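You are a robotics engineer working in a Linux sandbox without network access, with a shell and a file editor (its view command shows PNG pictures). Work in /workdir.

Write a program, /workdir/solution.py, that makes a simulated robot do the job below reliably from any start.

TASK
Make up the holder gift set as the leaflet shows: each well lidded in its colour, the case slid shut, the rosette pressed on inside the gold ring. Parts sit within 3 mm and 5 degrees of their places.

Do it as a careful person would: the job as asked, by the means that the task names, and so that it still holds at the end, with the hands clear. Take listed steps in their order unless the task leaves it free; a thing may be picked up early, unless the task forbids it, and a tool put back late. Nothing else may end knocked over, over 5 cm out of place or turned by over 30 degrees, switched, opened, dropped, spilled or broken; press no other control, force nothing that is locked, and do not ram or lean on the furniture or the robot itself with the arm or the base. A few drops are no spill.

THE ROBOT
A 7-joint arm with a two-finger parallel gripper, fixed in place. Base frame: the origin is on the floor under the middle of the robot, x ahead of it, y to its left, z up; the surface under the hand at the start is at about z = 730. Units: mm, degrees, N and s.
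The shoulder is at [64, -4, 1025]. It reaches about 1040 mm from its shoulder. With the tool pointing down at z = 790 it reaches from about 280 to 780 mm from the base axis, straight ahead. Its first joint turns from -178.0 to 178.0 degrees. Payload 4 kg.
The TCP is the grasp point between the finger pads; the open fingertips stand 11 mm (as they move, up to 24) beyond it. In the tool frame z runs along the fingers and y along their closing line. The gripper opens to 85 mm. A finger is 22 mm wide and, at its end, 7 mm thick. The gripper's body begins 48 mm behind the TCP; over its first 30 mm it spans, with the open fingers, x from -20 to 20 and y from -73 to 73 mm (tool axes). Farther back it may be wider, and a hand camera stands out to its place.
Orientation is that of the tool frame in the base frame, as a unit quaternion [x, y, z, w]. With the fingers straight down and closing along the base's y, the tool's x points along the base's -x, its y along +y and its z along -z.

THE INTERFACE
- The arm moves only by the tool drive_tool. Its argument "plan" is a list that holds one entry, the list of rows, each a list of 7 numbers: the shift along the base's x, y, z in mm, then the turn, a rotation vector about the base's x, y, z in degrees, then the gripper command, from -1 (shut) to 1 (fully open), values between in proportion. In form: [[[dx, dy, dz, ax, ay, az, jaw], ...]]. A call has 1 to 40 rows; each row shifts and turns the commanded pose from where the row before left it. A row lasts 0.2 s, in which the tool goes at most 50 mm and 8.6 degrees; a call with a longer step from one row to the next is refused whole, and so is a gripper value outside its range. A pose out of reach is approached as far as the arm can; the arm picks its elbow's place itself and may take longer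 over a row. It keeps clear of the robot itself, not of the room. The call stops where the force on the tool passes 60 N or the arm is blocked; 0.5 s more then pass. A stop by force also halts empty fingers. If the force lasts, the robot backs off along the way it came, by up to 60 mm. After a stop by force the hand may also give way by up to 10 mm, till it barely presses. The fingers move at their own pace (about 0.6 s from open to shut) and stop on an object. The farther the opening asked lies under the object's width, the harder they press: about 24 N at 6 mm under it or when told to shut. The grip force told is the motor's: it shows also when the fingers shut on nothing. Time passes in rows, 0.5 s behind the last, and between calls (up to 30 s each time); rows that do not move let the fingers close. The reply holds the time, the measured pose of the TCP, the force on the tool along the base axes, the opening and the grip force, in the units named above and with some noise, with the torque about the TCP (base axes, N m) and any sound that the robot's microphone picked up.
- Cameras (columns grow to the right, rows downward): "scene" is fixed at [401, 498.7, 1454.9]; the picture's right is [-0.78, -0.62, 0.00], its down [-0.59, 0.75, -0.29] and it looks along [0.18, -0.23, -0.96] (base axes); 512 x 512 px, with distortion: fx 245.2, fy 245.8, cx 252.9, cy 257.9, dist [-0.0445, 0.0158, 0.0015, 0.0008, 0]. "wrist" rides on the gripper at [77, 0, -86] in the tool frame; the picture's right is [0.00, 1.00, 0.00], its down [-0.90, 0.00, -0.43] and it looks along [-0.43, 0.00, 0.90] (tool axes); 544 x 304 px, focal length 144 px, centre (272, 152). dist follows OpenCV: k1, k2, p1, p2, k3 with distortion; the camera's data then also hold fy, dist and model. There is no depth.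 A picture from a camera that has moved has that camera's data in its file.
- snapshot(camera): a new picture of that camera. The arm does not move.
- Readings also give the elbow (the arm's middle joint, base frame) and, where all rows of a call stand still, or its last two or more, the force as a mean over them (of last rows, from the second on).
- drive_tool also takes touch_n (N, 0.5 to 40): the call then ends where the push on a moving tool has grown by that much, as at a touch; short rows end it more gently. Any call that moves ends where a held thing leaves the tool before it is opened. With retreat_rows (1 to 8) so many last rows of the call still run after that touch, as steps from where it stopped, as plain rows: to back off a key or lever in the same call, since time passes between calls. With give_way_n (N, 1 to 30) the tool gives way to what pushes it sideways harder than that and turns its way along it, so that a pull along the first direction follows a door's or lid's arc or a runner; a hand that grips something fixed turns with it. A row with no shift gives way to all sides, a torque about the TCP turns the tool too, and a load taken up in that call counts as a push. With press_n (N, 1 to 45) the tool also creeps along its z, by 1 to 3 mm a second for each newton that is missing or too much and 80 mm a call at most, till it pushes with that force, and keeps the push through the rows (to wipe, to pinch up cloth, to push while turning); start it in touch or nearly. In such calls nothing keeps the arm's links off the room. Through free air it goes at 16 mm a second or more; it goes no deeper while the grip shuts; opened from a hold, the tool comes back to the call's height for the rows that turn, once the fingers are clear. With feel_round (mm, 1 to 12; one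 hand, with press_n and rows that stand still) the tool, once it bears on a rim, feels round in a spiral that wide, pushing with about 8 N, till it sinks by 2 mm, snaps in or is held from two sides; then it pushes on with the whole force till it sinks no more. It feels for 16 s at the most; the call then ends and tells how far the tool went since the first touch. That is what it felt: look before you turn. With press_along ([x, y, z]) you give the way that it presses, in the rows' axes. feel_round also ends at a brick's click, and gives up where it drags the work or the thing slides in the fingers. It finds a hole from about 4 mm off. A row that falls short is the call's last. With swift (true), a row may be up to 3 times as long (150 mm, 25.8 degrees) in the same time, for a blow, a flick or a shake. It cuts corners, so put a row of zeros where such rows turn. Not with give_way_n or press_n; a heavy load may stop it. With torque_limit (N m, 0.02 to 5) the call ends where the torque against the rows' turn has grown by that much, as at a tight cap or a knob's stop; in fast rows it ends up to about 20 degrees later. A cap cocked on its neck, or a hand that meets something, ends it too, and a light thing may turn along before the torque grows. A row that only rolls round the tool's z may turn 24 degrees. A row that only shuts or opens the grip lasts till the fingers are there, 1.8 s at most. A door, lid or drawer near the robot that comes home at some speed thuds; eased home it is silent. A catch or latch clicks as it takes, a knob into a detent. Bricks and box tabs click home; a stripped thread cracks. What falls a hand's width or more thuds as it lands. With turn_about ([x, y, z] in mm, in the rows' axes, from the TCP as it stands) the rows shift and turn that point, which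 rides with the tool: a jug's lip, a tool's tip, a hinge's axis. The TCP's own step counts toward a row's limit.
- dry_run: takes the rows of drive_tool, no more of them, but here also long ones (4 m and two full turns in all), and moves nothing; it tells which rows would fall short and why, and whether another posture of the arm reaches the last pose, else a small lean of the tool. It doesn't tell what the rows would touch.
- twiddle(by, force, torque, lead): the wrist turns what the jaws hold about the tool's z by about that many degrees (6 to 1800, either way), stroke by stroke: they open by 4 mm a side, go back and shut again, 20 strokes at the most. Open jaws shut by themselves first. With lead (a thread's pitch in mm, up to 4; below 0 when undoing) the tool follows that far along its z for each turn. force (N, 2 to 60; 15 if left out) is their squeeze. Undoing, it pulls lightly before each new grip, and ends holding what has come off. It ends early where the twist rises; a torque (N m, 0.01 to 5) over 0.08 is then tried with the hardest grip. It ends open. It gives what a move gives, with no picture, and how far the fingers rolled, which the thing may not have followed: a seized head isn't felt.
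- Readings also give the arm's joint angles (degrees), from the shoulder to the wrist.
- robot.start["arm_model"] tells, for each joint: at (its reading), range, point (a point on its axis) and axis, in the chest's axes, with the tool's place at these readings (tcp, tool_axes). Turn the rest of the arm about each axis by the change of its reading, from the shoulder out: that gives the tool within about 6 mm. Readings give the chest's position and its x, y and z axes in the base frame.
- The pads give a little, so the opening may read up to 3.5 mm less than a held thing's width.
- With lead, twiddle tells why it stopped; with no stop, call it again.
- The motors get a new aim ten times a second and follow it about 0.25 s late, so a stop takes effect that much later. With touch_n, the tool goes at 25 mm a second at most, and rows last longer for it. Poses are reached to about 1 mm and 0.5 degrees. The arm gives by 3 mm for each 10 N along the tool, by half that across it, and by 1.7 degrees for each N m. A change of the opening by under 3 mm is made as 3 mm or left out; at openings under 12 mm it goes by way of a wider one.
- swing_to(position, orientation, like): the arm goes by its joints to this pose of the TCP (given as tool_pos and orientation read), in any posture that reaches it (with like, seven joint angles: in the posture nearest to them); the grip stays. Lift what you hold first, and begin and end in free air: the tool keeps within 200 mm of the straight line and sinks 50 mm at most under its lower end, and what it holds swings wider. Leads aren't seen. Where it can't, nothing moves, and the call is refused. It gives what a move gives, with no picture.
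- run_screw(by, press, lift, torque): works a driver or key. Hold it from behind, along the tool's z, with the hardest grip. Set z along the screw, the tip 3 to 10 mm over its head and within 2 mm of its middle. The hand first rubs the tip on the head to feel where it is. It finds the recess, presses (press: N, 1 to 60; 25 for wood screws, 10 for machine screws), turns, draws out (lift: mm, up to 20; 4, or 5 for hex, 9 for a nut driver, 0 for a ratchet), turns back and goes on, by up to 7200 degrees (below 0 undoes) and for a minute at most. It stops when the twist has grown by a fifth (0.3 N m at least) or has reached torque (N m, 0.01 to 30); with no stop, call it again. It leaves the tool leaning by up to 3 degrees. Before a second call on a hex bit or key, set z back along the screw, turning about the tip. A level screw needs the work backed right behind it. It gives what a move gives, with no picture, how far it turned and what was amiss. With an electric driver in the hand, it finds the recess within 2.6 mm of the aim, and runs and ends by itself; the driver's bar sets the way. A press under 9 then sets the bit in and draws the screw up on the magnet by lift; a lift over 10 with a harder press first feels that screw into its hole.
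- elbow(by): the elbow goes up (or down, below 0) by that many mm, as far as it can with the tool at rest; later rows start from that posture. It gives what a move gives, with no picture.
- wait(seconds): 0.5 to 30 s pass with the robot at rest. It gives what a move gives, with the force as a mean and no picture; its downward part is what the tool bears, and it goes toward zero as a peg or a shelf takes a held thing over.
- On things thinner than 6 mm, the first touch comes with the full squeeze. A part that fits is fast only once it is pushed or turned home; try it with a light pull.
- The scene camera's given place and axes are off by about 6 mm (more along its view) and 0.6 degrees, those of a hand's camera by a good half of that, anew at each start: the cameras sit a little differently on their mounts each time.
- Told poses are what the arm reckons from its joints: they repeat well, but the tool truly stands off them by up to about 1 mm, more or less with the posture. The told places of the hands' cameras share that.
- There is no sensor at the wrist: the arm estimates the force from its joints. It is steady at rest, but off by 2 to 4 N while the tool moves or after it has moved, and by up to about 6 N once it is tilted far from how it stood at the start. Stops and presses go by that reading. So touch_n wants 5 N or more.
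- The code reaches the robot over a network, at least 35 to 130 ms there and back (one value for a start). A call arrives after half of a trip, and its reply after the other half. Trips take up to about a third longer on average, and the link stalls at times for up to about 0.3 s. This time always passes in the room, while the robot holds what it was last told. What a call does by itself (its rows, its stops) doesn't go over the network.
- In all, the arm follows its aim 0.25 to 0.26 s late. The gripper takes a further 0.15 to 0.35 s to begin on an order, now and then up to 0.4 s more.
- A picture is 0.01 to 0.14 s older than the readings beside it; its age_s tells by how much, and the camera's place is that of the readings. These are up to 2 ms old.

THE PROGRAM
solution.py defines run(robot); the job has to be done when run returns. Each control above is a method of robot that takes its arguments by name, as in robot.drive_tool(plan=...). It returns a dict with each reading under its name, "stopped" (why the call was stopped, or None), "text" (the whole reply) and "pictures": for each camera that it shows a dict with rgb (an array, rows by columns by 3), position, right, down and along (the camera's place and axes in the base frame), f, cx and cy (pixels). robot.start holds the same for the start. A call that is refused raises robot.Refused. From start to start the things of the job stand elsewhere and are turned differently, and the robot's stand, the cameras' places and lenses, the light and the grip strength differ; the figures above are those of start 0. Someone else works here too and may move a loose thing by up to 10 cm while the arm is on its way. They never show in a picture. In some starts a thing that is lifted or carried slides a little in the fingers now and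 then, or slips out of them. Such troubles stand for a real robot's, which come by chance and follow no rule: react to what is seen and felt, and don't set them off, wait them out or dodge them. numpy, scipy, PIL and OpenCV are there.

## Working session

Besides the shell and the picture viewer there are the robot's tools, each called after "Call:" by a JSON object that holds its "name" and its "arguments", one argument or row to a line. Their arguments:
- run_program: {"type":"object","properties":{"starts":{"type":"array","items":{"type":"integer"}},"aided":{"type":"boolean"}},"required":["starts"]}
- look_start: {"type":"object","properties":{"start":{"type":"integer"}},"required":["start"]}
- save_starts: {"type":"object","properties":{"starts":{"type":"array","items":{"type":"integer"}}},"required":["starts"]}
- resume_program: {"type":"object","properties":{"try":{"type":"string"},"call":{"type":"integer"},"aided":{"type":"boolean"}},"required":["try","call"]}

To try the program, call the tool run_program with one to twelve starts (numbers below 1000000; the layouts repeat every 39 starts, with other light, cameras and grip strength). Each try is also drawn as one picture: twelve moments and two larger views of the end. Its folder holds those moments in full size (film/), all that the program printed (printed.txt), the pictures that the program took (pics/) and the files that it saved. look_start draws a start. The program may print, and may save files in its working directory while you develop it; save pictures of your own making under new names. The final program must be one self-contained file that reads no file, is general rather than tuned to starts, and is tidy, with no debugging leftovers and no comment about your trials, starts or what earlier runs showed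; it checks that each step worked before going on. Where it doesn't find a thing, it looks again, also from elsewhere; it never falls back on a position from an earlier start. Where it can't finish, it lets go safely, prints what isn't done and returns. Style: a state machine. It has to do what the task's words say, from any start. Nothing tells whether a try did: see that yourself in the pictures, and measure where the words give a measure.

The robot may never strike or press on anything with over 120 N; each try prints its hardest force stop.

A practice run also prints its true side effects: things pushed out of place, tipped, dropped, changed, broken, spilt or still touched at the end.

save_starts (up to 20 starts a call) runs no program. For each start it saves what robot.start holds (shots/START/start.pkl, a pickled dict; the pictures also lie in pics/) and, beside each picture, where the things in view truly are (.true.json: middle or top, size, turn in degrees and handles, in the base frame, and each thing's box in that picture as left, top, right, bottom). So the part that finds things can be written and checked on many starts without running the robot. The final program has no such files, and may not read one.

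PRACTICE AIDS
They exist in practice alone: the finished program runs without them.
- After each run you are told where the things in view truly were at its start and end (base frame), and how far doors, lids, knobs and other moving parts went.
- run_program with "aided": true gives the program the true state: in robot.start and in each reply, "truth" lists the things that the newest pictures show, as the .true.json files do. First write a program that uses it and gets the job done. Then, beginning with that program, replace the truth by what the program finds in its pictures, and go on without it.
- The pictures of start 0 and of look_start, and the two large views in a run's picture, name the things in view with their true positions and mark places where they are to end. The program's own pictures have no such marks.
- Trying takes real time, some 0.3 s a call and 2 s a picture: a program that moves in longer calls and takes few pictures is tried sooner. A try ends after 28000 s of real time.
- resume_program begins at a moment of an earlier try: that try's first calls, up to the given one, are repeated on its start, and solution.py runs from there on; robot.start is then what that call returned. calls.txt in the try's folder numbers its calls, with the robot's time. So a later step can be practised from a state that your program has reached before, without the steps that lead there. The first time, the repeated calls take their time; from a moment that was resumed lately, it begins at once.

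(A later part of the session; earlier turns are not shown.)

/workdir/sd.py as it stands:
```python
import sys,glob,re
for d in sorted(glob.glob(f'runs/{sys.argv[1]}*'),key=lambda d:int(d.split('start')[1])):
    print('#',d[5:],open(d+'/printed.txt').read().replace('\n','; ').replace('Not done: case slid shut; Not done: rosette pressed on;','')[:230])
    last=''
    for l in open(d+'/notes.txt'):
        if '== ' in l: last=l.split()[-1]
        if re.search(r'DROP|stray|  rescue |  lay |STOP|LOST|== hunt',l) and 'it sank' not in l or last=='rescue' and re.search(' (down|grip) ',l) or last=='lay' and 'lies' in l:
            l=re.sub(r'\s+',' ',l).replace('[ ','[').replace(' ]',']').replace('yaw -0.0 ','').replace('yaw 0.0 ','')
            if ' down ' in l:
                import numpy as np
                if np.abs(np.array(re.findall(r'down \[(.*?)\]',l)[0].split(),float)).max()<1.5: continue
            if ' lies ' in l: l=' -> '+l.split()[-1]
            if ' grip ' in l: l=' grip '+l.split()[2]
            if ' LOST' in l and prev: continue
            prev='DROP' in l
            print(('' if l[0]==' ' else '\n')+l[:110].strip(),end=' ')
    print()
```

Call:
{"name": "run_program", "arguments": {
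  "starts": [0,3,5,6,7,8],
  "aided": true
}}

```text
start 0: the program ran to its end; ended at 771 s after 398 calls; force stops 0; side effects: none; picture: runs/061_start0/film.png
truly, at the start (base frame, mm): waxed holder block middle [269.0, 385.0, 746.0], turned 146.0 degrees; waxed holder block middle [337.0, 441.0, 746.0], turned -63.0 degrees; waxed holder block middle [385.0, 333.0, 746.0], turned 45.0 degrees; knobbed lid middle [370.0, 225.0, 743.0], turned -47.0 degrees; knobbed lid middle [425.0, 268.0, 743.0], turned -69.0 degrees; knobbed lid middle [493.0, 178.0, 743.0], turned -51.0 degrees; knobbed lid middle [346.0, 550.0, 743.0], turned 76.0 degrees; knobbed lid middle [490.0, 302.0, 743.0], turned 153.0 degrees; knobbed lid middle [532.0, 249.0, 743.0], turned -58.0 degrees; sliding fretwork lid middle [681.0, 110.0, 747.0], turned -176.0 degrees; stick-on rosette middle [212.0, 541.0, 740.0], turned 119.0 degrees; presentation case middle [561.0, 391.0, 766.0], turned -45.0 degrees
truly, at the end (base frame, mm): waxed holder block middle [609.0, 342.0, 752.0], turned 45.0 degrees; waxed holder block middle [511.0, 440.0, 752.0], turned 45.0 degrees; knobbed lid middle [594.0, 327.0, 775.0], turned 0.0 degrees; knobbed lid middle [494.0, 426.0, 775.0], turned -54.0 degrees; knobbed lid middle [625.0, 357.0, 775.0], turned 151.0 degrees; knobbed lid middle [526.0, 456.0, 775.0], turned -42.0 degrees; sliding fretwork lid middle [563.0, 388.0, 802.0], turned -45.0 degrees; stick-on rosette middle [560.0, 392.0, 806.0], turned -25.0 degrees; presentation case middle [559.0, 391.0, 766.0], turned -45.0 degrees; leaflet middle [832.0, 474.0, 863.0], turned -30.0 degrees

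start 3: the program ran to its end; ended at 278 s after 129 calls; force stops 0; side effects: none; picture: runs/061_start3/film.png
truly, at the start (base frame, mm): waxed holder block middle [228.0, 536.0, 746.0], turned -173.0 degrees; waxed holder block middle [399.0, 515.0, 746.0], turned 164.0 degrees; waxed holder block middle [352.0, 394.0, 746.0], turned 103.0 degrees; knobbed lid middle [707.0, 263.0, 743.0], turned 78.0 degrees; knobbed lid middle [513.0, 204.0, 743.0], turned -136.0 degrees; knobbed lid middle [552.0, 143.0, 743.0], turned 123.0 degrees; knobbed lid middle [572.0, 657.0, 743.0], turned -143.0 degrees; knobbed lid middle [515.0, 317.0, 743.0], turned -71.0 degrees; knobbed lid middle [442.0, 286.0, 743.0], turned -61.0 degrees; sliding fretwork lid middle [783.0, 109.0, 749.0], turned 82.0 degrees; stick-on rosette middle [380.0, 652.0, 740.0], turned -43.0 degrees; presentation case middle [596.0, 426.0, 766.0], turned -45.0 degrees
truly, at the end (base frame, mm): waxed holder block middle [596.0, 427.0, 752.0], turned -135.0 degrees; waxed holder block middle [646.0, 378.0, 752.0], turned -135.0 degrees; waxed holder block middle [547.0, 475.0, 752.0], turned 45.0 degrees; knobbed lid middle [707.0, 263.0, 743.0], turned 78.0 degrees; knobbed lid middle [513.0, 204.0, 743.0], turned -136.0 degrees; knobbed lid middle [552.0, 143.0, 743.0], turned 123.0 degrees; knobbed lid middle [572.0, 657.0, 743.0], turned -143.0 degrees; knobbed lid middle [515.0, 317.0, 743.0], turned -71.0 degrees; knobbed lid middle [567.0, 489.0, 767.0], turned -8.0 degrees; sliding fretwork lid middle [783.0, 109.0, 749.0], turned 82.0 degrees; stick-on rosette middle [380.0, 652.0, 740.0], turned -43.0 degrees; presentation case middle [596.0, 426.0, 766.0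], turned -45.0 degrees; leaflet middle [859.0, 506.0, 863.0], turned -40.0 degrees; wooden collar middle [171.0, 625.0, 754.0], turned -49.0 degrees
Stopped: a fallen red lid lies where the fingers can't get at it
Not done: red lid on the far well of block 1
Not done: yellow lid on the far well of block 2
Not done: green lid on the far well of block 3
Not done: yellow lid on the near well of block 1
Not done: green lid on the near well of block 2
Not done: red lid on the near well of block 3
Not done: case slid shut
Not done: rosette pressed on

start 5: the program ran to its end; ended at 767 s after 411 calls; force stops 0; side effects: none; picture: runs/061_start5/film.png
truly, at the start (base frame, mm): waxed holder block middle [308.0, 493.0, 746.0], turned 106.0 degrees; waxed holder block middle [270.0, 355.0, 746.0], turned 15.0 degrees; waxed holder block middle [404.0, 417.0, 746.0], turned 19.0 degrees; knobbed lid middle [142.0, 349.0, 743.0], turned 27.0 degrees; knobbed lid middle [488.0, 171.0, 743.0], turned -126.0 degrees; knobbed lid middle [475.0, 47.0, 743.0], turned -69.0 degrees; knobbed lid middle [410.0, 115.0, 743.0], turned 153.0 degrees; knobbed lid middle [612.0, 107.0, 743.0], turned -153.0 degrees; knobbed lid middle [532.0, 92.0, 743.0], turned -61.0 degrees; sliding fretwork lid middle [721.0, -60.0, 750.0], turned -159.0 degrees; stick-on rosette middle [320.0, 280.0, 740.0], turned -68.0 degrees
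truly, at the end (base frame, mm): waxed holder block middle [476.0, 335.0, 752.0], turned 45.0 degrees; waxed holder block middle [574.0, 236.0, 752.0], turned 45.0 degrees; knobbed lid middle [491.0, 349.0, 775.0], turned -38.0 degrees; knobbed lid middle [460.0, 319.0, 775.0], turned -111.0 degrees; knobbed lid middle [590.0, 251.0, 775.0], turned -138.0 degrees; knobbed lid middle [559.0, 221.0, 775.0], turned 69.0 degrees; sliding fretwork lid middle [528.0, 283.0, 802.0], turned -45.0 degrees; stick-on rosette middle [524.0, 284.0, 806.0], turned 125.0 degrees; presentation case middle [525.0, 286.0, 766.0], turned -45.0 degrees; leaflet middle [749.0, 458.0, 863.0], turned -53.0 degrees

start 6: the program ran to its end; ended at 781 s after 410 calls; force stops 0; side effects: none; picture: runs/061_start6/film.png
truly, at the start (base frame, mm): waxed holder block middle [438.0, 533.0, 746.0], turned -131.0 degrees; waxed holder block middle [362.0, 454.0, 746.0], turned 135.0 degrees; waxed holder block middle [421.0, 388.0, 746.0], turned 46.0 degrees; knobbed lid middle [384.0, 305.0, 743.0], turned -138.0 degrees; knobbed lid middle [444.0, 279.0, 743.0], turned -43.0 degrees; knobbed lid middle [488.0, 229.0, 743.0], turned -49.0 degrees; knobbed lid middle [498.0, 355.0, 743.0], turned -54.0 degrees; knobbed lid middle [563.0, 304.0, 743.0], turned -51.0 degrees; knobbed lid middle [589.0, 232.0, 743.0], turned -40.0 degrees; sliding fretwork lid middle [730.0, 108.0, 752.0], turned -13.0 degrees; stick-on rosette middle [296.0, 374.0, 740.0], turned -124.0 degrees; presentation case middle [596.0, 426.0, 766.0], turned -45.0 degrees
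truly, at the end (base frame, mm): waxed holder block middle [644.0, 377.0, 752.0], turned -135.0 degrees; waxed holder block middle [545.0, 476.0, 752.0], turned 45.0 degrees; knobbed lid middle [561.0, 492.0, 775.0], turned -139.0 degrees; knobbed lid middle [660.0, 393.0, 775.0], turned -50.0 degrees; knobbed lid middle [530.0, 462.0, 775.0], turned 104.0 degrees; knobbed lid middle [629.0, 362.0, 775.0], turned -40.0 degrees; sliding fretwork lid middle [598.0, 424.0, 802.0], turned -45.0 degrees; stick-on rosette middle [595.0, 427.0, 806.0], turned -105.0 degrees; presentation case middle [595.0, 427.0, 766.0], turned -45.0 degrees; leaflet middle [705.0, 609.0, 863.0], turned -44.0 degrees

start 7: the program ran to its end; ended at 378 s after 178 calls; force stops 0; side effects: none; picture: runs/061_start7/film.png
truly, at the start (base frame, mm): waxed holder block middle [277.0, 317.0, 746.0], turned -106.0 degrees; waxed holder block middle [430.0, 147.0, 746.0], turned -137.0 degrees; waxed holder block middle [411.0, 253.0, 746.0], turned 45.0 degrees; knobbed lid middle [347.0, 527.0, 743.0], turned -18.0 degrees; knobbed lid middle [589.0, 93.0, 743.0], turned 70.0 degrees; knobbed lid middle [528.0, 195.0, 743.0], turned 7.0 degrees; knobbed lid middle [757.0, 110.0, 743.0], turned -71.0 degrees; knobbed lid middle [388.0, 407.0, 743.0], turned 131.0 degrees; knobbed lid middle [482.0, 82.0, 743.0], turned -114.0 degrees; sliding fretwork lid middle [744.0, -60.0, 752.0], turned -51.0 degrees; stick-on rosette middle [538.0, 561.0, 740.0], turned 142.0 degrees; presentation case middle [596.0, 285.0, 766.0], turned -45.0 degrees; leaflet middle [790.0, 414.0, 863.0], turned -59.0 degrees
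truly, at the end (base frame, mm): waxed holder block middle [257.0, 461.0, 746.0], turned -47.0 degrees; waxed holder block middle [646.0, 235.0, 752.0], turned -135.0 degrees; waxed holder block middle [548.0, 333.0, 752.0], turned 45.0 degrees; knobbed lid middle [564.0, 348.0, 775.0], turned -48.0 degrees; knobbed lid middle [238.0, 488.0, 762.0], turned 175.0 degrees; knobbed lid middle [528.0, 195.0, 743.0], turned 7.0 degrees; knobbed lid middle [757.0, 110.0, 743.0], turned -71.0 degrees; knobbed lid middle [388.0, 407.0, 743.0], turned 131.0 degrees; knobbed lid middle [482.0, 82.0, 743.0], turned -114.0 degrees; sliding fretwork lid middle [744.0, -60.0, 752.0], turned -51.0 degrees; stick-on rosette middle [538.0, 561.0, 740.0], turned 142.0 degrees; wooden collar middle [171.0, 484.0, 754.0], turned -49.0 degrees; narrow ribbon reel middle [130.0, 525.0, 763.0], turned 130.0 degrees; narrow ribbon reel middle [89.0, 566.0, 763.0], turned 130.0 degrees; narrow ribbon reel middle [48.0, 607.0, 763.0], turned 130.0 degrees; stop peg middle [-21.0, 641.0, 758.0], turned -45.0 degrees
Stopped: a fallen yellow lid lies where the fingers can't get at it
Not done: yellow lid on the far well of block 2
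Not done: green lid on the far well of block 3
Not done: yellow lid on the near well of block 1
Not done: green lid on the near well of block 2
Not done: red lid on the near well of block 3
Not done: case slid shut
Not done: rosette pressed on

start 8: the program ran to its end; ended at 1089 s after 522 calls; force stops 0; side effects: none; picture: runs/061_start8/film.png
truly, at the start (base frame, mm): waxed holder block middle [282.0, 416.0, 746.0], turned 167.0 degrees; waxed holder block middle [354.0, 358.0, 746.0], turned 45.0 degrees; waxed holder block middle [456.0, 556.0, 746.0], turned 54.0 degrees; knobbed lid middle [459.0, 221.0, 743.0], turned -15.0 degrees; knobbed lid middle [421.0, 318.0, 743.0], turned 80.0 degrees; knobbed lid middle [367.0, 267.0, 743.0], turned 150.0 degrees; knobbed lid middle [533.0, 272.0, 743.0], turned -129.0 degrees; knobbed lid middle [538.0, 112.0, 743.0], turned 42.0 degrees; knobbed lid middle [585.0, 157.0, 743.0], turned 71.0 degrees; sliding fretwork lid middle [705.0, 64.0, 743.0], turned 38.0 degrees; stick-on rosette middle [393.0, 484.0, 740.0], turned 42.0 degrees
truly, at the end (base frame, mm): waxed holder block middle [646.0, 307.0, 752.0], turned 45.0 degrees; waxed holder block middle [548.0, 406.0, 752.0], turned 45.0 degrees; knobbed lid middle [630.0, 292.0, 775.0], turned 16.0 degrees; knobbed lid middle [661.0, 322.0, 775.0], turned 134.0 degrees; knobbed lid middle [533.0, 391.0, 775.0], turned -115.0 degrees; knobbed lid middle [563.0, 422.0, 775.0], turned 101.0 degrees; sliding fretwork lid middle [599.0, 354.0, 802.0], turned -45.0 degrees; stick-on rosette middle [595.0, 359.0, 806.0], turned 64.0 degrees; presentation case middle [596.0, 357.0, 766.0], turned -45.0 degrees; leaflet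 middle [780.0, 486.0, 863.0], turned -46.0 degrees
```

```bash
cd /workdir && ls && wc -l src/* && python3 sd.py 061 | head -120
```

```text
build.py
c13.py
cols.py
dev.py
drop.py
dv.py
ed.py
exp1.py
exp10.py
exp11.py
exp12.py
exp13.py
exp14.py
exp15.py
exp16.py
exp2.py
exp3.py
exp4.py
exp5.py
exp6.py
exp7.py
exp8.py
exp9.py
fit1.pkl
fit1.py
fit2.pkl
fit2.py
geo.py
lay.py
leaf.py
lib0.py
mA.py
mB.py
mont.py
pics
rp.py
rs.py
runs
sd.py
shots
sm.py
sol.py
solution.py
src
src_v1
src_v2
src_v3
src_v4
start0
t1.py
t10.py
t11.py
t12.py
t13.py
t14.py
t15.py
t16.py
t17.py
t18.py
t19.py
t2.py
t20.py
t21.py
t22.py
t23.py
t3.py
t4.py
t5.py
t6.py
t7.py
t8.py
t9.py
tr.py
view
vw.py
    34 src/a_head.py
    96 src/b_geom.py
   106 src/c_arm.py
   217 src/d_shapes.py
   192 src/e_sight.py
   203 src/f_find.py
   144 src/f_strays.py
   341 src/g_plan.py
   780 src/h_job.py
  2113 total
# 061_start0 

[44] DROP block 1 24.47 
[58] stray block 0.89 [-93.1 39.1 74.] 0.03 ERR [-0.8 0.3 1.3] yaw 0.3 tilt 0 
[58] rescue 45.00 slope 0.03 [0. -0. -10.] roll -1.10 [0. 0. 31.2] grip 44.70 
[62] lay [-210. 40. 30.4] slope 0.00 tilt 0.09 -> 0 
[194] DROP green lid 0 8.79 
[208] stray green lid 0.28 [-30.8 -16.4 50.7] 172.29 ERR [-0.9 -0.7 -1.] tilt 176 
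[208] rescue 42.00 slope 23.17 [3.9 -0.4 -9.2] roll 96.31 [0. 5.3 -11.2] grip 41.20 
[212] lay [-270. -140. 29.7] slope 50.73 tilt 99.34 -> 136 
[229] stray green lid 0.95 [-289.2 -147.4 20.3] 134.63 ERR [-1.1 -0.2 -1.7] tilt 136 
[229] rescue 42.00 slope 44.66 [6.9 1.6 -7.1] roll 80.47 [9.6 -16.7 3.] grip 41.20 
[233] lay [-270. -120. 28.6] slope 50.73 tilt 41.34 -> 0 
[268] DROP red lid 1 -13.72 
[344] == hunt 
# 061_start3 Stopped: a fallen red lid lies where the fingers can't get at it; Not done: red lid on the far well of block 1; Not done: yellow lid on the far well of block 2; Not done: green lid on the far well of block 3; Not done: yellow lid 

[26] DROP block 0 16.24 
[40] stray block 0.45 [-59. -40.1 52.4] 68.42 ERR [-1.8 0.7 -0.6] yaw 3.0 tilt 69 
[40] rescue 45.00 slope 16.93 [2.8 -0.9 -9.6] roll 6.87 [32.3 0. 29.7] grip 45.60 
[44] lay [90. -140. 43.4] slope 50.00 tilt 9.88 -> 0 
[114] DROP red lid 1 24.21 
[128] stray red lid 0.17 [-74.4 19.5 42.8] 120.55 ERR [-0.5 0.7 -0.7] tilt 121 
# 061_start5 

[26] DROP block 0 26.39 
[40] stray block 0.52 [24.8 -35.4 49.1] 50.37 ERR [-1.3 0.4 0.5] yaw 0.9 tilt 50 
[40] rescue 45.00 slope 30.57 [0.4 -5.1 -8.6] roll 9.19 [-6.5 0. 38.] grip 45.30 
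[44] lay [-330. -120. 37.2] slope 20.00 tilt 0.10 -> 0 
[118] DROP red lid 1 -8.35 
[132] stray red lid 0.13 [-123.2 -0.5 14.1] 62.73 ERR [1.2 -0.6 -1.] tilt 83 
[132] rescue 14.00 slope 42.80 [6.8 0.1 -7.3] roll 79.90 [2.2 -1.3 40.7] grip 14.50 
[136] lay [-30. -140. 40.8] slope 20.00 tilt 0.09 -> 0 
[247] DROP red lid 0 -3.02 
[261] stray red lid 0.91 [-17.2 -61.8 73.8] 3.88 ERR [-0.6 0.1 0.6] tilt 0 
[261] rescue 42.00 slope 3.88 [-0.1 0.7 -10.] roll -37.05 [0. 0. 23.3] grip 41.60 
[265] lay [-30. -140. 23.7] slope 0.00 tilt 0.11 -> 0 
# 061_start6 

[62] DROP block 1 14.85 
[76] stray block 0.60 [-93.2 -26.1 64.9] 34.51 ERR [-0. 0.1 0.4] yaw -0.4 tilt 34 
[76] rescue 45.00 slope 15.90 [-2.7 -0.3 -9.6] roll -51.72 [-22.5 0. 38.] grip 45.20 
[80] lay [-330. -140. 38.5] slope 20.00 tilt 0.14 -> 0 
[133] DROP yellow lid 0 27.80 
[147] stray yellow lid 0.96 [-64.3 -31.5 41.5] 2.14 ERR [-0.4 0.8 2.3] tilt 0 
[147] rescue 42.00 slope 2.14 [-0.3 -0.2 -10.] roll -0.45 [-0. 0. 27.3] grip 41.10 
[151] lay [-300. -140. 27.4] slope 0.00 tilt 0.15 -> 0 
[186] DROP green lid 0 10.17 
[200] stray green lid 0.27 [-2.9 -24.7 47.2] 119.61 ERR [1.7 1.2 -1.1] tilt 120 
[200] rescue 42.00 slope 1.08 [0.2 -0.1 -10.] roll -34.61 [-9.6 16.6 2.7] grip 40.80 
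[204] lay [-330. -140. 36.5] slope 50.00 tilt 70.16 -> 23 
# 061_start7 Stopped: a fallen yellow lid lies where the fingers can't get at it; Not done: yellow lid on the far well of block 2; Not done: green lid on the far well of block 3; Not done: yellow lid on the near well of block 1; Not done: gree

[44] DROP block 1 17.19 
[58] stray block 0.49 [-83.6 0.9 61.4] 89.61 ERR [1.2 -2.3 0.5] yaw -0.2 tilt 90 
[58] rescue 32.60 slope 8.61 [-1.4 -0.4 -9.9] roll 25.81 [-0. -31.1 19.5] grip 34.00 
[62] lay [-330. -100. 44.7] slope 50.00 tilt 30.88 -> 0 
[143] DROP yellow lid 3 -3.47 
[157] stray yellow lid 0.45 [-2.2 15.6 43.1] 125.20 ERR [0.6 0. -1.2] tilt 121 
[157] rescue 42.00 slope 18.13 [2.7 -1.6 -9.5] roll 5.60 [13.3 -4.9 -6.] grip 45.30 
[161] lay [-330. -140. 28.6] slope 50.00 tilt 70.28 
[163] LOST at [-343.2 -138.1 37.1] 
[177] stray yellow lid 0.93 [-342.2 -122.6 7.4] 179.84 ERR [55.2 -12.1 -37.4] tilt 172 
# 061_start8 

[44] DROP block 0 -3.32 
[58] stray block 0.86 [28.9 -62.3 73.7] 0.35 ERR [-0.4 1.5 1.] yaw -0.1 tilt 0 
[58] rescue 45.00 slope 0.35 [-0. -0.1 -10.] roll 54.22 [-0. 0. 39.2] grip 45.00 
[62] lay [-330. -80. 39.1] slope 0.00 tilt 0.12 -> 0 
[114] DROP red lid 0 15.95 
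[128] stray red lid 0.52 [69.9 30.5 49.7] 171.09 ERR [1.8 0.9 0.] tilt 174 
[128] rescue 42.00 slope 42.59 [1.7 6.6 -7.4] roll 19.81 [11.7 4.2 -6.8] grip 45.90 
[132] lay [90. -140. 33.2] slope 50.18 tilt 89.91 
[134] STOP stopped in row 6: the held thing left the tool; the commanded pose is now the measured one 
[134] LOST at [71.1 29.8 163.7] 
[148] stray red lid 0.14 [42.2 -19.3 35.2] 52.23 ERR [-1.4 0.5 2.] tilt 55 
[148] rescue 14.00 slope 2.24 [0.4 0. -10.] roll -77.17 [-8.4 -10. 36.5] grip 14.30 
[152] lay [-330. -120. 36.5] slope 50.00 tilt 0.19 -> 0 
[239] stray green lid 1.15 [67.2 24.5 36.8] 3.19 ERR [-0.5 1.2 -0.4] tilt 5 
[239] rescue 14.00 slope 3.19 [0.3 0.5 -10.] roll 3.72 [0. -0. 40.3] grip 14.30 
[243] lay [60. -160. 40.6] slope 0.00 tilt 0.27 -> 0 
[310] DROP green lid 0 13.80 
[324] stray green lid 0.42 [39.4 -8.9 49.8] 173.57 ERR [-0.7 0.3 -0.9] tilt 180 
[324] rescue 42.00 slope 23.71 [0. 4. -9.2] roll 11.63 [3.3 -9.1 -8.7] grip 41.50 
[328] lay [90. -140. 33.6] slope 50.18 tilt 99.86 -> 136 
[345] stray green lid 0.91 [72.8 -144.2 20.4] 135.92 ERR [-1. 1.3 -1.8] tilt 136 
[345] rescue 42.00 slope 47.87 [7.4 -0.3 -6.7] roll 87.26 [-9.6 16.7 3.] grip 41.20 
[349] lay [90. -140. 26.7] slope 50.00 tilt 39.89 -> 0 
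[439] STOP stopped in row 8: the held thing left the tool; the commanded pose is now the measured one 
[439] LOST at [50.2 -169.8 95.1] 
```

```bash
cd /workdir && cat src/a_head.py src/b_geom.py src/c_arm.py src/d_shapes.py
```

```text
"""Make up the holder gift set: blocks into the case, a lid on each well, cover slid shut, rosette on.

The program is a state machine (see Job).  Everything is located with the hand camera, by fitting
edge models of the parts to its pictures.  Units: mm, degrees, N.
"""
import functools
import itertools

import cv2
import numpy as np
from scipy.spatial.transform import Rotation

X, Y, Z = np.eye(3)

# Robot
SHOULDER = np.array([60.0, 0.0, 1025.0])
WRIST_TO_TCP = 309.5
FOLD, REACH = 255.0, 716.0    # how near to the shoulder and how far from it the wrist centre may be
INNER_RADIUS = 330.0          # paths keep this far from the first joint's axis
MAX_ROLL = 150.0              # of the hand from the arm's heading, to stay within the last joint's range
FULL_OPENING = 85.0
TABLE = 730.0

# The set.  The case's x points to its open end; the cover's x points to its lip, from the middle of the gold ring.
CASE_SIZE = (122.0, 65.1, 73.0)           # half length, half width, height
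SILL, FELT, FLOOR = 61.6, 12.0, 6.3       # heights of the open end's wall, the insert and the pockets' floor
POCKETS = (-70.1, 0.0, 70.1)
BLOCK_SIZE = (46.0, 22.5, 32.6)
WELL, WELL_RADIUS = 21.5, 19.5            # a well's axis from the block's middle, and its radius
PLUG, DISC, KNOB = 6.5, 9.5, 25.6         # heights on a knobbed lid
COVER_ENDS, PLATE = (-112.5, 121.7), 4.0
LIP = (110.1, 53.7, 15.1)                 # inner face, half length, height
ROSETTE_SIZE = (19.75, 21.0)              # middle to a side of its eight-sided foot, height


# ---------------------------------------------------------------- geometry

def wrap(angle, period=360.0):
    return (angle + period / 2) % period - period / 2


def turn(vector):
    return Rotation.from_rotvec(np.asarray(vector, float), degrees=True).as_matrix()


def turn_of(matrix):
    return Rotation.from_matrix(matrix).as_rotvec(degrees=True)


def heading(vector):
    return float(np.degrees(np.arctan2(vector[1], vector[0])))


def bearing(point):
    """Direction of a point as seen from the shoulder."""
    return heading(point - SHOULDER)


def gap(a, b):
    """Level distance between two points."""
    return float(np.linalg.norm((a - b)[:2]))


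class Pose:
    """A rigid placement: position p and axes R."""

    def __init__(self, p=(0, 0, 0), R=np.eye(3)):
        self.p = np.array(p, float)
        self.R = np.array(R, float)

    def __matmul__(self, other):
        return Pose(self(other.p), self.R @ other.R)

    def __call__(self, points):
        return np.asarray(points, float) @ self.R.T + self.p

    def inverse(self):
        return Pose(-self.p @ self.R, self.R.T)

    def shifted(self, shift):
        return Pose(self.p + shift, self.R)

    def nudged(self, step):
        """Shifted by step[:3] and turned by step[3:], both in the pose's own axes."""
        return self @ Pose(step[:3], turn(step[3:6]))

    @property
    def yaw(self):
        return heading(self.R[:, 0])

    @property
    def tilt(self):
        return float(np.degrees(np.arccos(np.clip(self.R[2, 2], -1, 1))))

    def levelled(self, z=None):
        return flat(self.p[0], self.p[1], self.p[2] if z is None else z, self.yaw)


def flat(x, y, z, yaw=0.0):
    return Pose((x, y, z), turn(Z * yaw))


def table_at(point):
    return flat(point[0], point[1], TABLE)


CAMERA = Pose((77.0, 0.0, -87.7), turn(Y * -25.5) @ turn(Z * 90))     # in the tool frame


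def hand_axes(yaw, pitch=0.0, lean=0.0):
    """Fingers down, camera on the side `yaw`; pitch tips the fingers that way, lean tips them along the jaws."""
    return turn(Z * yaw) @ turn(Y * -pitch) @ turn(X * (180 + lean))


def stretch(hand):
    """Distance of the wrist centre from the shoulder."""
    return float(np.linalg.norm(hand(Z * -WRIST_TO_TCP) - SHOULDER))


def roll_of(hand):
    return wrap(hand.yaw - bearing(hand.p))


def within_reach(hand):
    """The pose, moved level toward the shoulder or away from it as far as the arm demands."""
    arm = hand(Z * -WRIST_TO_TCP) - SHOULDER
    level = np.hypot(arm[0], arm[1])
    limits = np.sqrt(np.maximum(np.square([FOLD - 4, REACH + 4]) - arm[2] ** 2, 0))
    return hand.shifted((np.clip(level, *limits) / level - 1) * arm * (1, 1, 0))


# ---------------------------------------------------------------- arm

class Arm:
    """Moves the hand.  `pose` is where it last read; `aim` is the commanded pose, from which rows count."""

    def __init__(self, robot):
        self.robot = robot
        self.jaw = 1.0
        self.note(robot.start)

    def note(self, reply):
        self.aim = self.pose = Pose(reply["tool_pos"], Rotation.from_quat(reply["orientation"]).as_matrix())
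        self.opening, self.squeeze = reply["gripper_width"], reply["grasp_force"]
        self.force = np.array(reply["wrist_force"])
        return not reply["stopped"]

    def drive(self, rows, **options):
        """Rows of shift and turn.  False if the arm was stopped."""
        aim = self.aim
        for row in rows:
            aim = Pose(aim.p + row[:3], turn(row[3:]) @ aim.R)
        done = self.note(self.robot.drive_tool(plan=[[[*map(float, row), self.jaw] for row in rows]], **options))
        miss = aim.inverse() @ self.pose
        if done and "press_n" not in options and np.linalg.norm(miss.p) < 2.5:
            self.aim = aim.nudged(0.3 * np.r_[miss.p, turn_of(miss.R)])
        return done

    def follow(self, poses, **options):
        """One row to each pose.  False if the arm was stopped or fell short."""
        for first in range(0, len(poses), 40):
            batch = poses[first:first + 40]
            rows = [[*(b.p - a.p), *turn_of(b.R @ a.R.T)] for a, b in zip([self.aim] + batch, batch)]
            if not self.drive(rows, **options):
                return False
            miss = self.pose.inverse() @ batch[-1]
            if np.linalg.norm(miss.p) > 9 or np.linalg.norm(turn_of(miss.R)) > 4:
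                return False
        return True

    @staticmethod
    def path(start, goal, step, spin, about):
        """Poses from start to goal, along which the point `about` of the tool frame goes straight.

        The hand rolls the way that its last joint allows, and a level load stays level.
        """
        yaws = [bearing(pose.p) + roll_of(pose) for pose in (start, goal)]
        first, last = (turn(Z * -pose.yaw) @ pose.R for pose in (start, goal))
        tipping = turn_of(last @ first.T)
        inner = min(INNER_RADIUS, gap(start.p, SHOULDER), gap(goal.p, SHOULDER)) if gap(start.p, goal.p) > 250 else 0

        def at(share):
            axes = turn(Z * np.interp(share, (0, 1), yaws)) @ turn(share * tipping) @ first
            p = start(about) + share * (goal(about) - start(about)) - axes @ about
            p[:2] = SHOULDER[:2] + (p - SHOULDER)[:2] * max(1, inner / gap(p, SHOULDER))
            return within_reach(Pose(p, axes))

        shares = np.linspace(0, 1, 21)
        poses = [at(share) for share in shares]
        effort = np.cumsum([0] + [max(np.linalg.norm(b.p - a.p) / step, np.linalg.norm(turn_of(b.R @ a.R.T)) / spin, 1e-6)
                                  for a, b in zip(poses, poses[1:])])
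        count = int(np.ceil(effort[-1]))
        levels = np.cumsum([0.35] + [1] * count + [0.35] if count > 2 else [1] * count)
        return [at(share) for share in np.interp(levels / levels[-1] * effort[-1], effort, shares)]

    def move(self, *goals, step=36.0, spin=7.0, about=np.zeros(3), **options):
        poses, start = [], self.aim
        for goal in goals:
            poses += self.path(start, goal, step, spin, about)
            start = goal
        return self.follow(poses, **options)

    def shift(self, vector, step=20.0, **options):
        """A straight move without any turn."""
        count = int(np.clip(np.ceil(np.linalg.norm(vector) / step), 1, 40))
        return self.drive([[*np.divide(vector, count), 0, 0, 0]] * count, **options)

    def set_jaws(self, opening):
        """The opening that the next rows ask for."""
        self.jaw = float(np.clip(2 * opening / FULL_OPENING - 1, -1, 1))

    def grip(self, opening):
        self.set_jaws(opening)
        return self.drive(np.zeros((4, 6)))

    def mean_squeeze(self):
        readings = [self.squeeze] + [self.robot.wait(seconds=0.5)["grasp_force"] for _ in range(3)]
        return float(np.mean(readings))

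    def press(self, force, rows, **options):
        """Push straight down with a steady force."""
        return self.drive(np.zeros((rows, 6)), press_n=force, press_along=[0, 0, -1], **options)

    def stir(self, radius, force):
        """Push down lightly while going round a small circle."""
        spots = [np.zeros(3)] + [turn(Z * angle) @ (X * radius) for angle in range(0, 361, 45)] + [np.zeros(3)] * 2
        return self.drive([[*step, 0, 0, 0] for step in np.diff(spots, axis=0)], press_n=force, press_along=[0, 0, -1])

    def unwind(self, goal):
        """Go to a pose with the elbow up and the last joint in the middle of its range."""
        posture = [bearing(goal.p), 25.0, 0.0, 85.0, 0.0, 70.0, 0.0]
        try:
            self.note(self.robot.swing_to(position=goal.p.tolist(), like=posture,
                                          orientation=Rotation.from_matrix(goal.R).as_quat().tolist()))
        except self.robot.Refused:
            self.move(goal)


# ---------------------------------------------------------------- shapes

class Box:
    """A block of material, for tests of clearance and of what hides what."""

    def __init__(self, pose, half):
        self.pose, self.half = pose, np.array(half, float)

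    @classmethod
    def between(cls, low, high):
        return cls(Pose(np.add(low, high) / 2), np.abs(np.subtract(high, low)) / 2)

    @classmethod
    def link(cls, start, end, thickness, width):
        """A link of the gripper between two points (y, z) of the tool frame."""
        span = np.subtract(end, start)
        pose = Pose((0, *np.add(start, end) / 2), turn(X * heading(span)))
        return cls(pose, (width / 2, np.linalg.norm(span) / 2, thickness / 2))

    def placed(self, pose):
        return type(self)(pose @ self.pose, self.half)

    def lattice(self, spacing=np.inf):
        """Points on the faces; by default the corners."""
        axes = [np.linspace(-1, 1, 2 + int(2 * half / spacing)) for half in self.half]
        points = np.array(list(itertools.product(*axes)))
        return self.pose(points[np.abs(points).max(1) == 1] * self.half)

    def distance(self, points):
        excess = np.abs(self.pose.inverse()(points)) - self.half
        return np.linalg.norm(np.maximum(excess, 0), axis=1) + np.minimum(excess.max(1), 0)

    def entry(self, eye, rays, inset=0.0):
        """After how many of its lengths each ray from the eye enters."""
        eye, rays = self.pose.inverse()(eye), rays @ self.pose.R + 1e-9
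        low, high = (inset - self.half - eye) / rays, (self.half - inset - eye) / rays
        near, far = np.maximum(np.minimum(low, high).max(1), 0), np.maximum(low, high).min(1)
        return np.where(near < far, near, np.inf)

    def hides(self, points, eye):
        return self.entry(eye, points - eye, 0.5) < 1


class Drum(Box):
    """The upright cylinder inside a box."""

    def distance(self, points):
        points = self.pose.inverse()(points)
        excess = np.c_[np.hypot(points[:, 0], points[:, 1]) - self.half[0], np.abs(points[:, 2]) - self.half[2]]
        return np.linalg.norm(np.maximum(excess, 0), axis=1) + np.minimum(excess.max(1), 0)


class Holder(Box):
    """A box with two wells in its top."""

    def distance(self, points):
        x, y, z = self.pose.inverse()(points).T
        return np.maximum(super().distance(points), np.minimum(WELL_RADIUS - np.hypot(np.abs(x) - WELL, y), z + 8))


def fingertip(opening):
    """How far the fingertips stand beyond the TCP."""
    return np.sqrt(57.0 ** 2 - (opening / 2 - 6) ** 2) - 32.7


def fingers(opening):
    tip, inner, links = fingertip(opening), opening / 2, []
    for side in (-1, 1):
        joint = (side * (inner + 24), tip - 52)
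        links += [Box.link((side * (inner + 3.75), tip), (side * (inner + 3.75), tip - 38), 7.5, 22),
                  Box.link((side * (inner + 5), tip - 38), joint, 10, 27),
                  Box.link((side * (inner + 7.7), tip - 41), (side * 12.7, -77), 12, 39),
                  Box.link(joint, (side * 60, -78), 14, 27)]
    return links


HAND_BODY = [Box.between((-20, -30, -78), (20, 30, -48)), Box.between((-38, -45, -320), (38, 45, -78)),
             Box.between((50, -21, -115), (100, 21, -75))]

# Colour weights that rise on going into a surface.
WARM, RED, GREEN, OCHRE = (1, 0, -1), (1, -1, 0), (-1, 1, 0), (0, 1, -1)
YELLOW, BRIGHT, WHITE, NOT_RED = (0.5, 0.5, -1), (0.4, 0.4, 0.2), (0, 0.3, 0.7), (-0.3, 1, -0.3)


class Outline:
    """Points along a thing's edges.  Across an edge, toward `inward`, the colour measure `tint` rises.

    An edge with `side` 1 or -1 counts only while the camera is, or is not, on its inward side.
    """

    FIELDS = ("point", "along", "inward", "tint", "side")

    def __init__(self, point, along, inward, tint, side=0):
        self.point = np.array(point, float)
        self.along, self.inward, self.tint = (np.broadcast_to(v, self.point.shape) for v in (along, inward, tint))
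        self.side = np.broadcast_to(side, len(self.point))

    @classmethod
    def line(cls, start, end, inward, tint, spacing=7.0, side=0):
        span = np.subtract(end, start)
        length = np.linalg.norm(span)
        steps = np.linspace(3, length - 3, 2 + int((length - 6) / spacing))
        return cls(start + np.outer(steps, span / length), span / length, inward, tint, side)

    @classmethod
    def ring(cls, centre, radius, sense, tint, count, side=0):
        """sense 1: the measure is higher inside."""
        outward = np.array([turn(Z * 360 * k / count)[:, 0] for k in range(count)])
        return cls(centre + radius * outward, np.cross(Z, outward), -sense * outward, tint, side)

    @classmethod
    def join(cls, pieces):
        return cls(*(np.concatenate([getattr(piece, field) for piece in pieces]) for field in cls.FIELDS))

    def placed(self, pose):
        return Outline(pose(self.point), self.along @ pose.R.T, self.inward @ pose.R.T, self.tint, self.side)


class Kind:
    """A sort of thing: its edges, its material, and the plain top face by which it is searched for."""

    def __init__(self, name, face, details, solids, period, rest=0.0, in_hand=None):
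        self.name, self.solids, self.period = name, solids, period
        self.face = Outline.join(face)
        self.outline = Outline.join(face + details)
        self.in_hand = in_hand or self.outline         # the edges that show well under the hand
        self.rest = rest                  # height of its origin over what it stands on


def case_kind():
    (a, b, top), face, details, solids = CASE_SIZE, [], [], []
    x, y = a - 9.0, b - 9.7
    for s in (-1, 1):
        face += [Outline.line((-a, s * b, top), (a, s * b, top), -s * Y, WARM),
                 Outline.line((-x, s * y, top), (a, s * y, top), s * Y, OCHRE)]
        details.append(Outline.line((a, s * b, top), (a, s * y, top), -X, WARM))
        solids.append(Box.between((-a, s * y, 0), (a, s * b, top)))
        for centre, (z, side) in itertools.product(POCKETS, ((FELT + 0.5, -1), (FLOOR + 1, 1))):
            details += [Outline.line((centre + s * 23.6, -47.3, z), (centre + s * 23.6, 47.3, z), -s * X, NOT_RED, 9, side),
                        Outline.line((centre - 23.6, s * 47.3, z), (centre + 23.6, s * 47.3, z), -s * Y, NOT_RED, 9, side)]
    for s, z, edges in ((-1, top, face), (1, SILL, details)):
        edges += [Outline.line((s * a, -y, z), (s * a, y, z), -s * X, WARM, 5),
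                  Outline.line((s * x, -y, z), (s * x, y, z), s * X, OCHRE, 5)]
        solids.append(Box.between((s * x, -y, 0), (s * a, y, z)))
    return Kind("case", face, details, solids, 360)


def block_kind():
    (a, b, top), face = BLOCK_SIZE, []
    for s in (-1, 1):
        face += [Outline.line((-a, s * b, top), (a, s * b, top), -s * Y, BRIGHT),
                 Outline.line((s * a, -b, top), (s * a, b, top), -s * X, BRIGHT),
                 Outline.ring((s * WELL, 0, top), WELL_RADIUS, -1, BRIGHT, 24)]
    return Kind("block", face, [], [Holder.between((-a, -b, 0), (a, b, top))], 180)


def lid_kind(name, tint):
    face = [Outline.ring((0, 0, DISC), 20.8, 1, tint, 60, side=1), Outline.ring((0, 0, PLUG), 20.8, 1, tint, 60, side=-1)]
    solids = [Drum.between((-7, -7, DISC), (7, 7, KNOB)), Drum.between((-21, -21, 0), (21, 21, DISC))]
    return Kind(name, face, [Outline.ring((0, 0, KNOB), 5.3, 1, BRIGHT, 24)], solids, 0,
                in_hand=Outline.ring((0, 0, DISC), 20.8, 1, tint, 150))


PETALS = [flat(x, y, 0, yaw) for x in (-88, -66, -44, 44, 66, 88) for y in (-33, -11, 11, 33) for yaw in (45, 135, 225, 315)]


def cover_kind():
    (front, back), b, (lip, lip_b, lip_top) = COVER_ENDS, 59.7, LIP
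    face = [Outline.line((front, 5 - b, 0), (front, b - 5, 0), X, WARM, 5),
            Outline.line((lip, -lip_b, lip_top), (lip, lip_b, lip_top), X, RED),
            Outline.line((back, -lip_b, lip_top), (back, lip_b, lip_top), -X, RED)]
    details = []
    for s in (-1, 1):
        face.append(Outline.line((front + 6, s * b, 0), (back, s * b, 0), -s * Y, WARM))
        details.append(Outline.line((lip, s * lip_b, lip_top), (back, s * lip_b, lip_top), -s * Y, RED, 3))
    petal = Outline([(6.5, -2, 0), (6.5, 2, 0)], X, [-Y, Y], WARM)
    details += [petal.placed(pose) for pose in PETALS]
    solids = [Box.between((lip, -lip_b, 0), (back, lip_b, lip_top)), Box.between((front, -b, -PLATE), (back, b, 0))]
    return Kind("cover", face, details, solids, 360, rest=12.0)


def rosette_kind():
    face = [Outline.ring((0, 0, 7), 20, 1, WARM, 32)]
    return Kind("rosette", face, [], [Drum.between((-22, -22, 0), (22, 22, ROSETTE_SIZE[1]))], 45)


def leaflet_kind():
    """A sheet on a stand; its origin is the middle of its foot, and it leans back along y."""
    face = [Outline.line((-210, 0, 0), (210, 0, 0), Y, WHITE)]
    details = [Outline.line((s * 210, 0, 0), SHEET((s * 210, 297, 0)), -s * X, WHITE) for s in (-1, 1)]
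    return Kind("leaflet", face, details, [Box.between((-212, 0, -30), (212, 297, 0)).placed(SHEET)], 360)


SHEET = Pose(R=turn(X * 63))
CASE, BLOCK, COVER, ROSETTE, LEAFLET = case_kind(), block_kind(), cover_kind(), rosette_kind(), leaflet_kind()
EDGE = Kind("table edge", [Outline.line((-130, 0, 0), (130, 0, 0), Y, BRIGHT, 4)], [], [], 360)
STOPS = Box.between((-CASE_SIZE[0] - 13, -CASE_SIZE[1] - 13, 0), (CASE_SIZE[0] + 13, CASE_SIZE[1] + 13, 12))
FITTINGS = Kind("pocket floors", [CASE.face], [], [Box.between((-113, -55, 0), (113, 55, FLOOR))], 360)
FELT_INSERT = Kind("felt", [CASE.face], [], [Box.between((x - 11, -55, 0), (x + 11, 55, FELT)) for x in (-105, -35, 35, 105)] +
                   [Box.between((-113, y - 4, 0), (113, y + 4, FELT)) for y in (-51.5, 51.5)], 360)
CASE_BULK = Box.between((-CASE_SIZE[0], -CASE_SIZE[1], 0), CASE_SIZE)
LIDS = {"red": lid_kind("red lid", RED), "yellow": lid_kind("yellow lid", YELLOW), "green": lid_kind("green lid", GREEN)}
TABLE_TOP = Box.between((-2000, -2000, 0), (2000, 2000, TABLE))


class Thing:
    def __init__(self, kind, pose, score=1.0):
        self.kind, self.pose, self.score = kind, pose, score

    @property
    def solids(self):
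        return [solid.placed(self.pose) for solid in self.kind.solids]

    def turned(self, yaw):
        return Thing(self.kind, self.pose @ flat(0, 0, 0, yaw), self.score)
```

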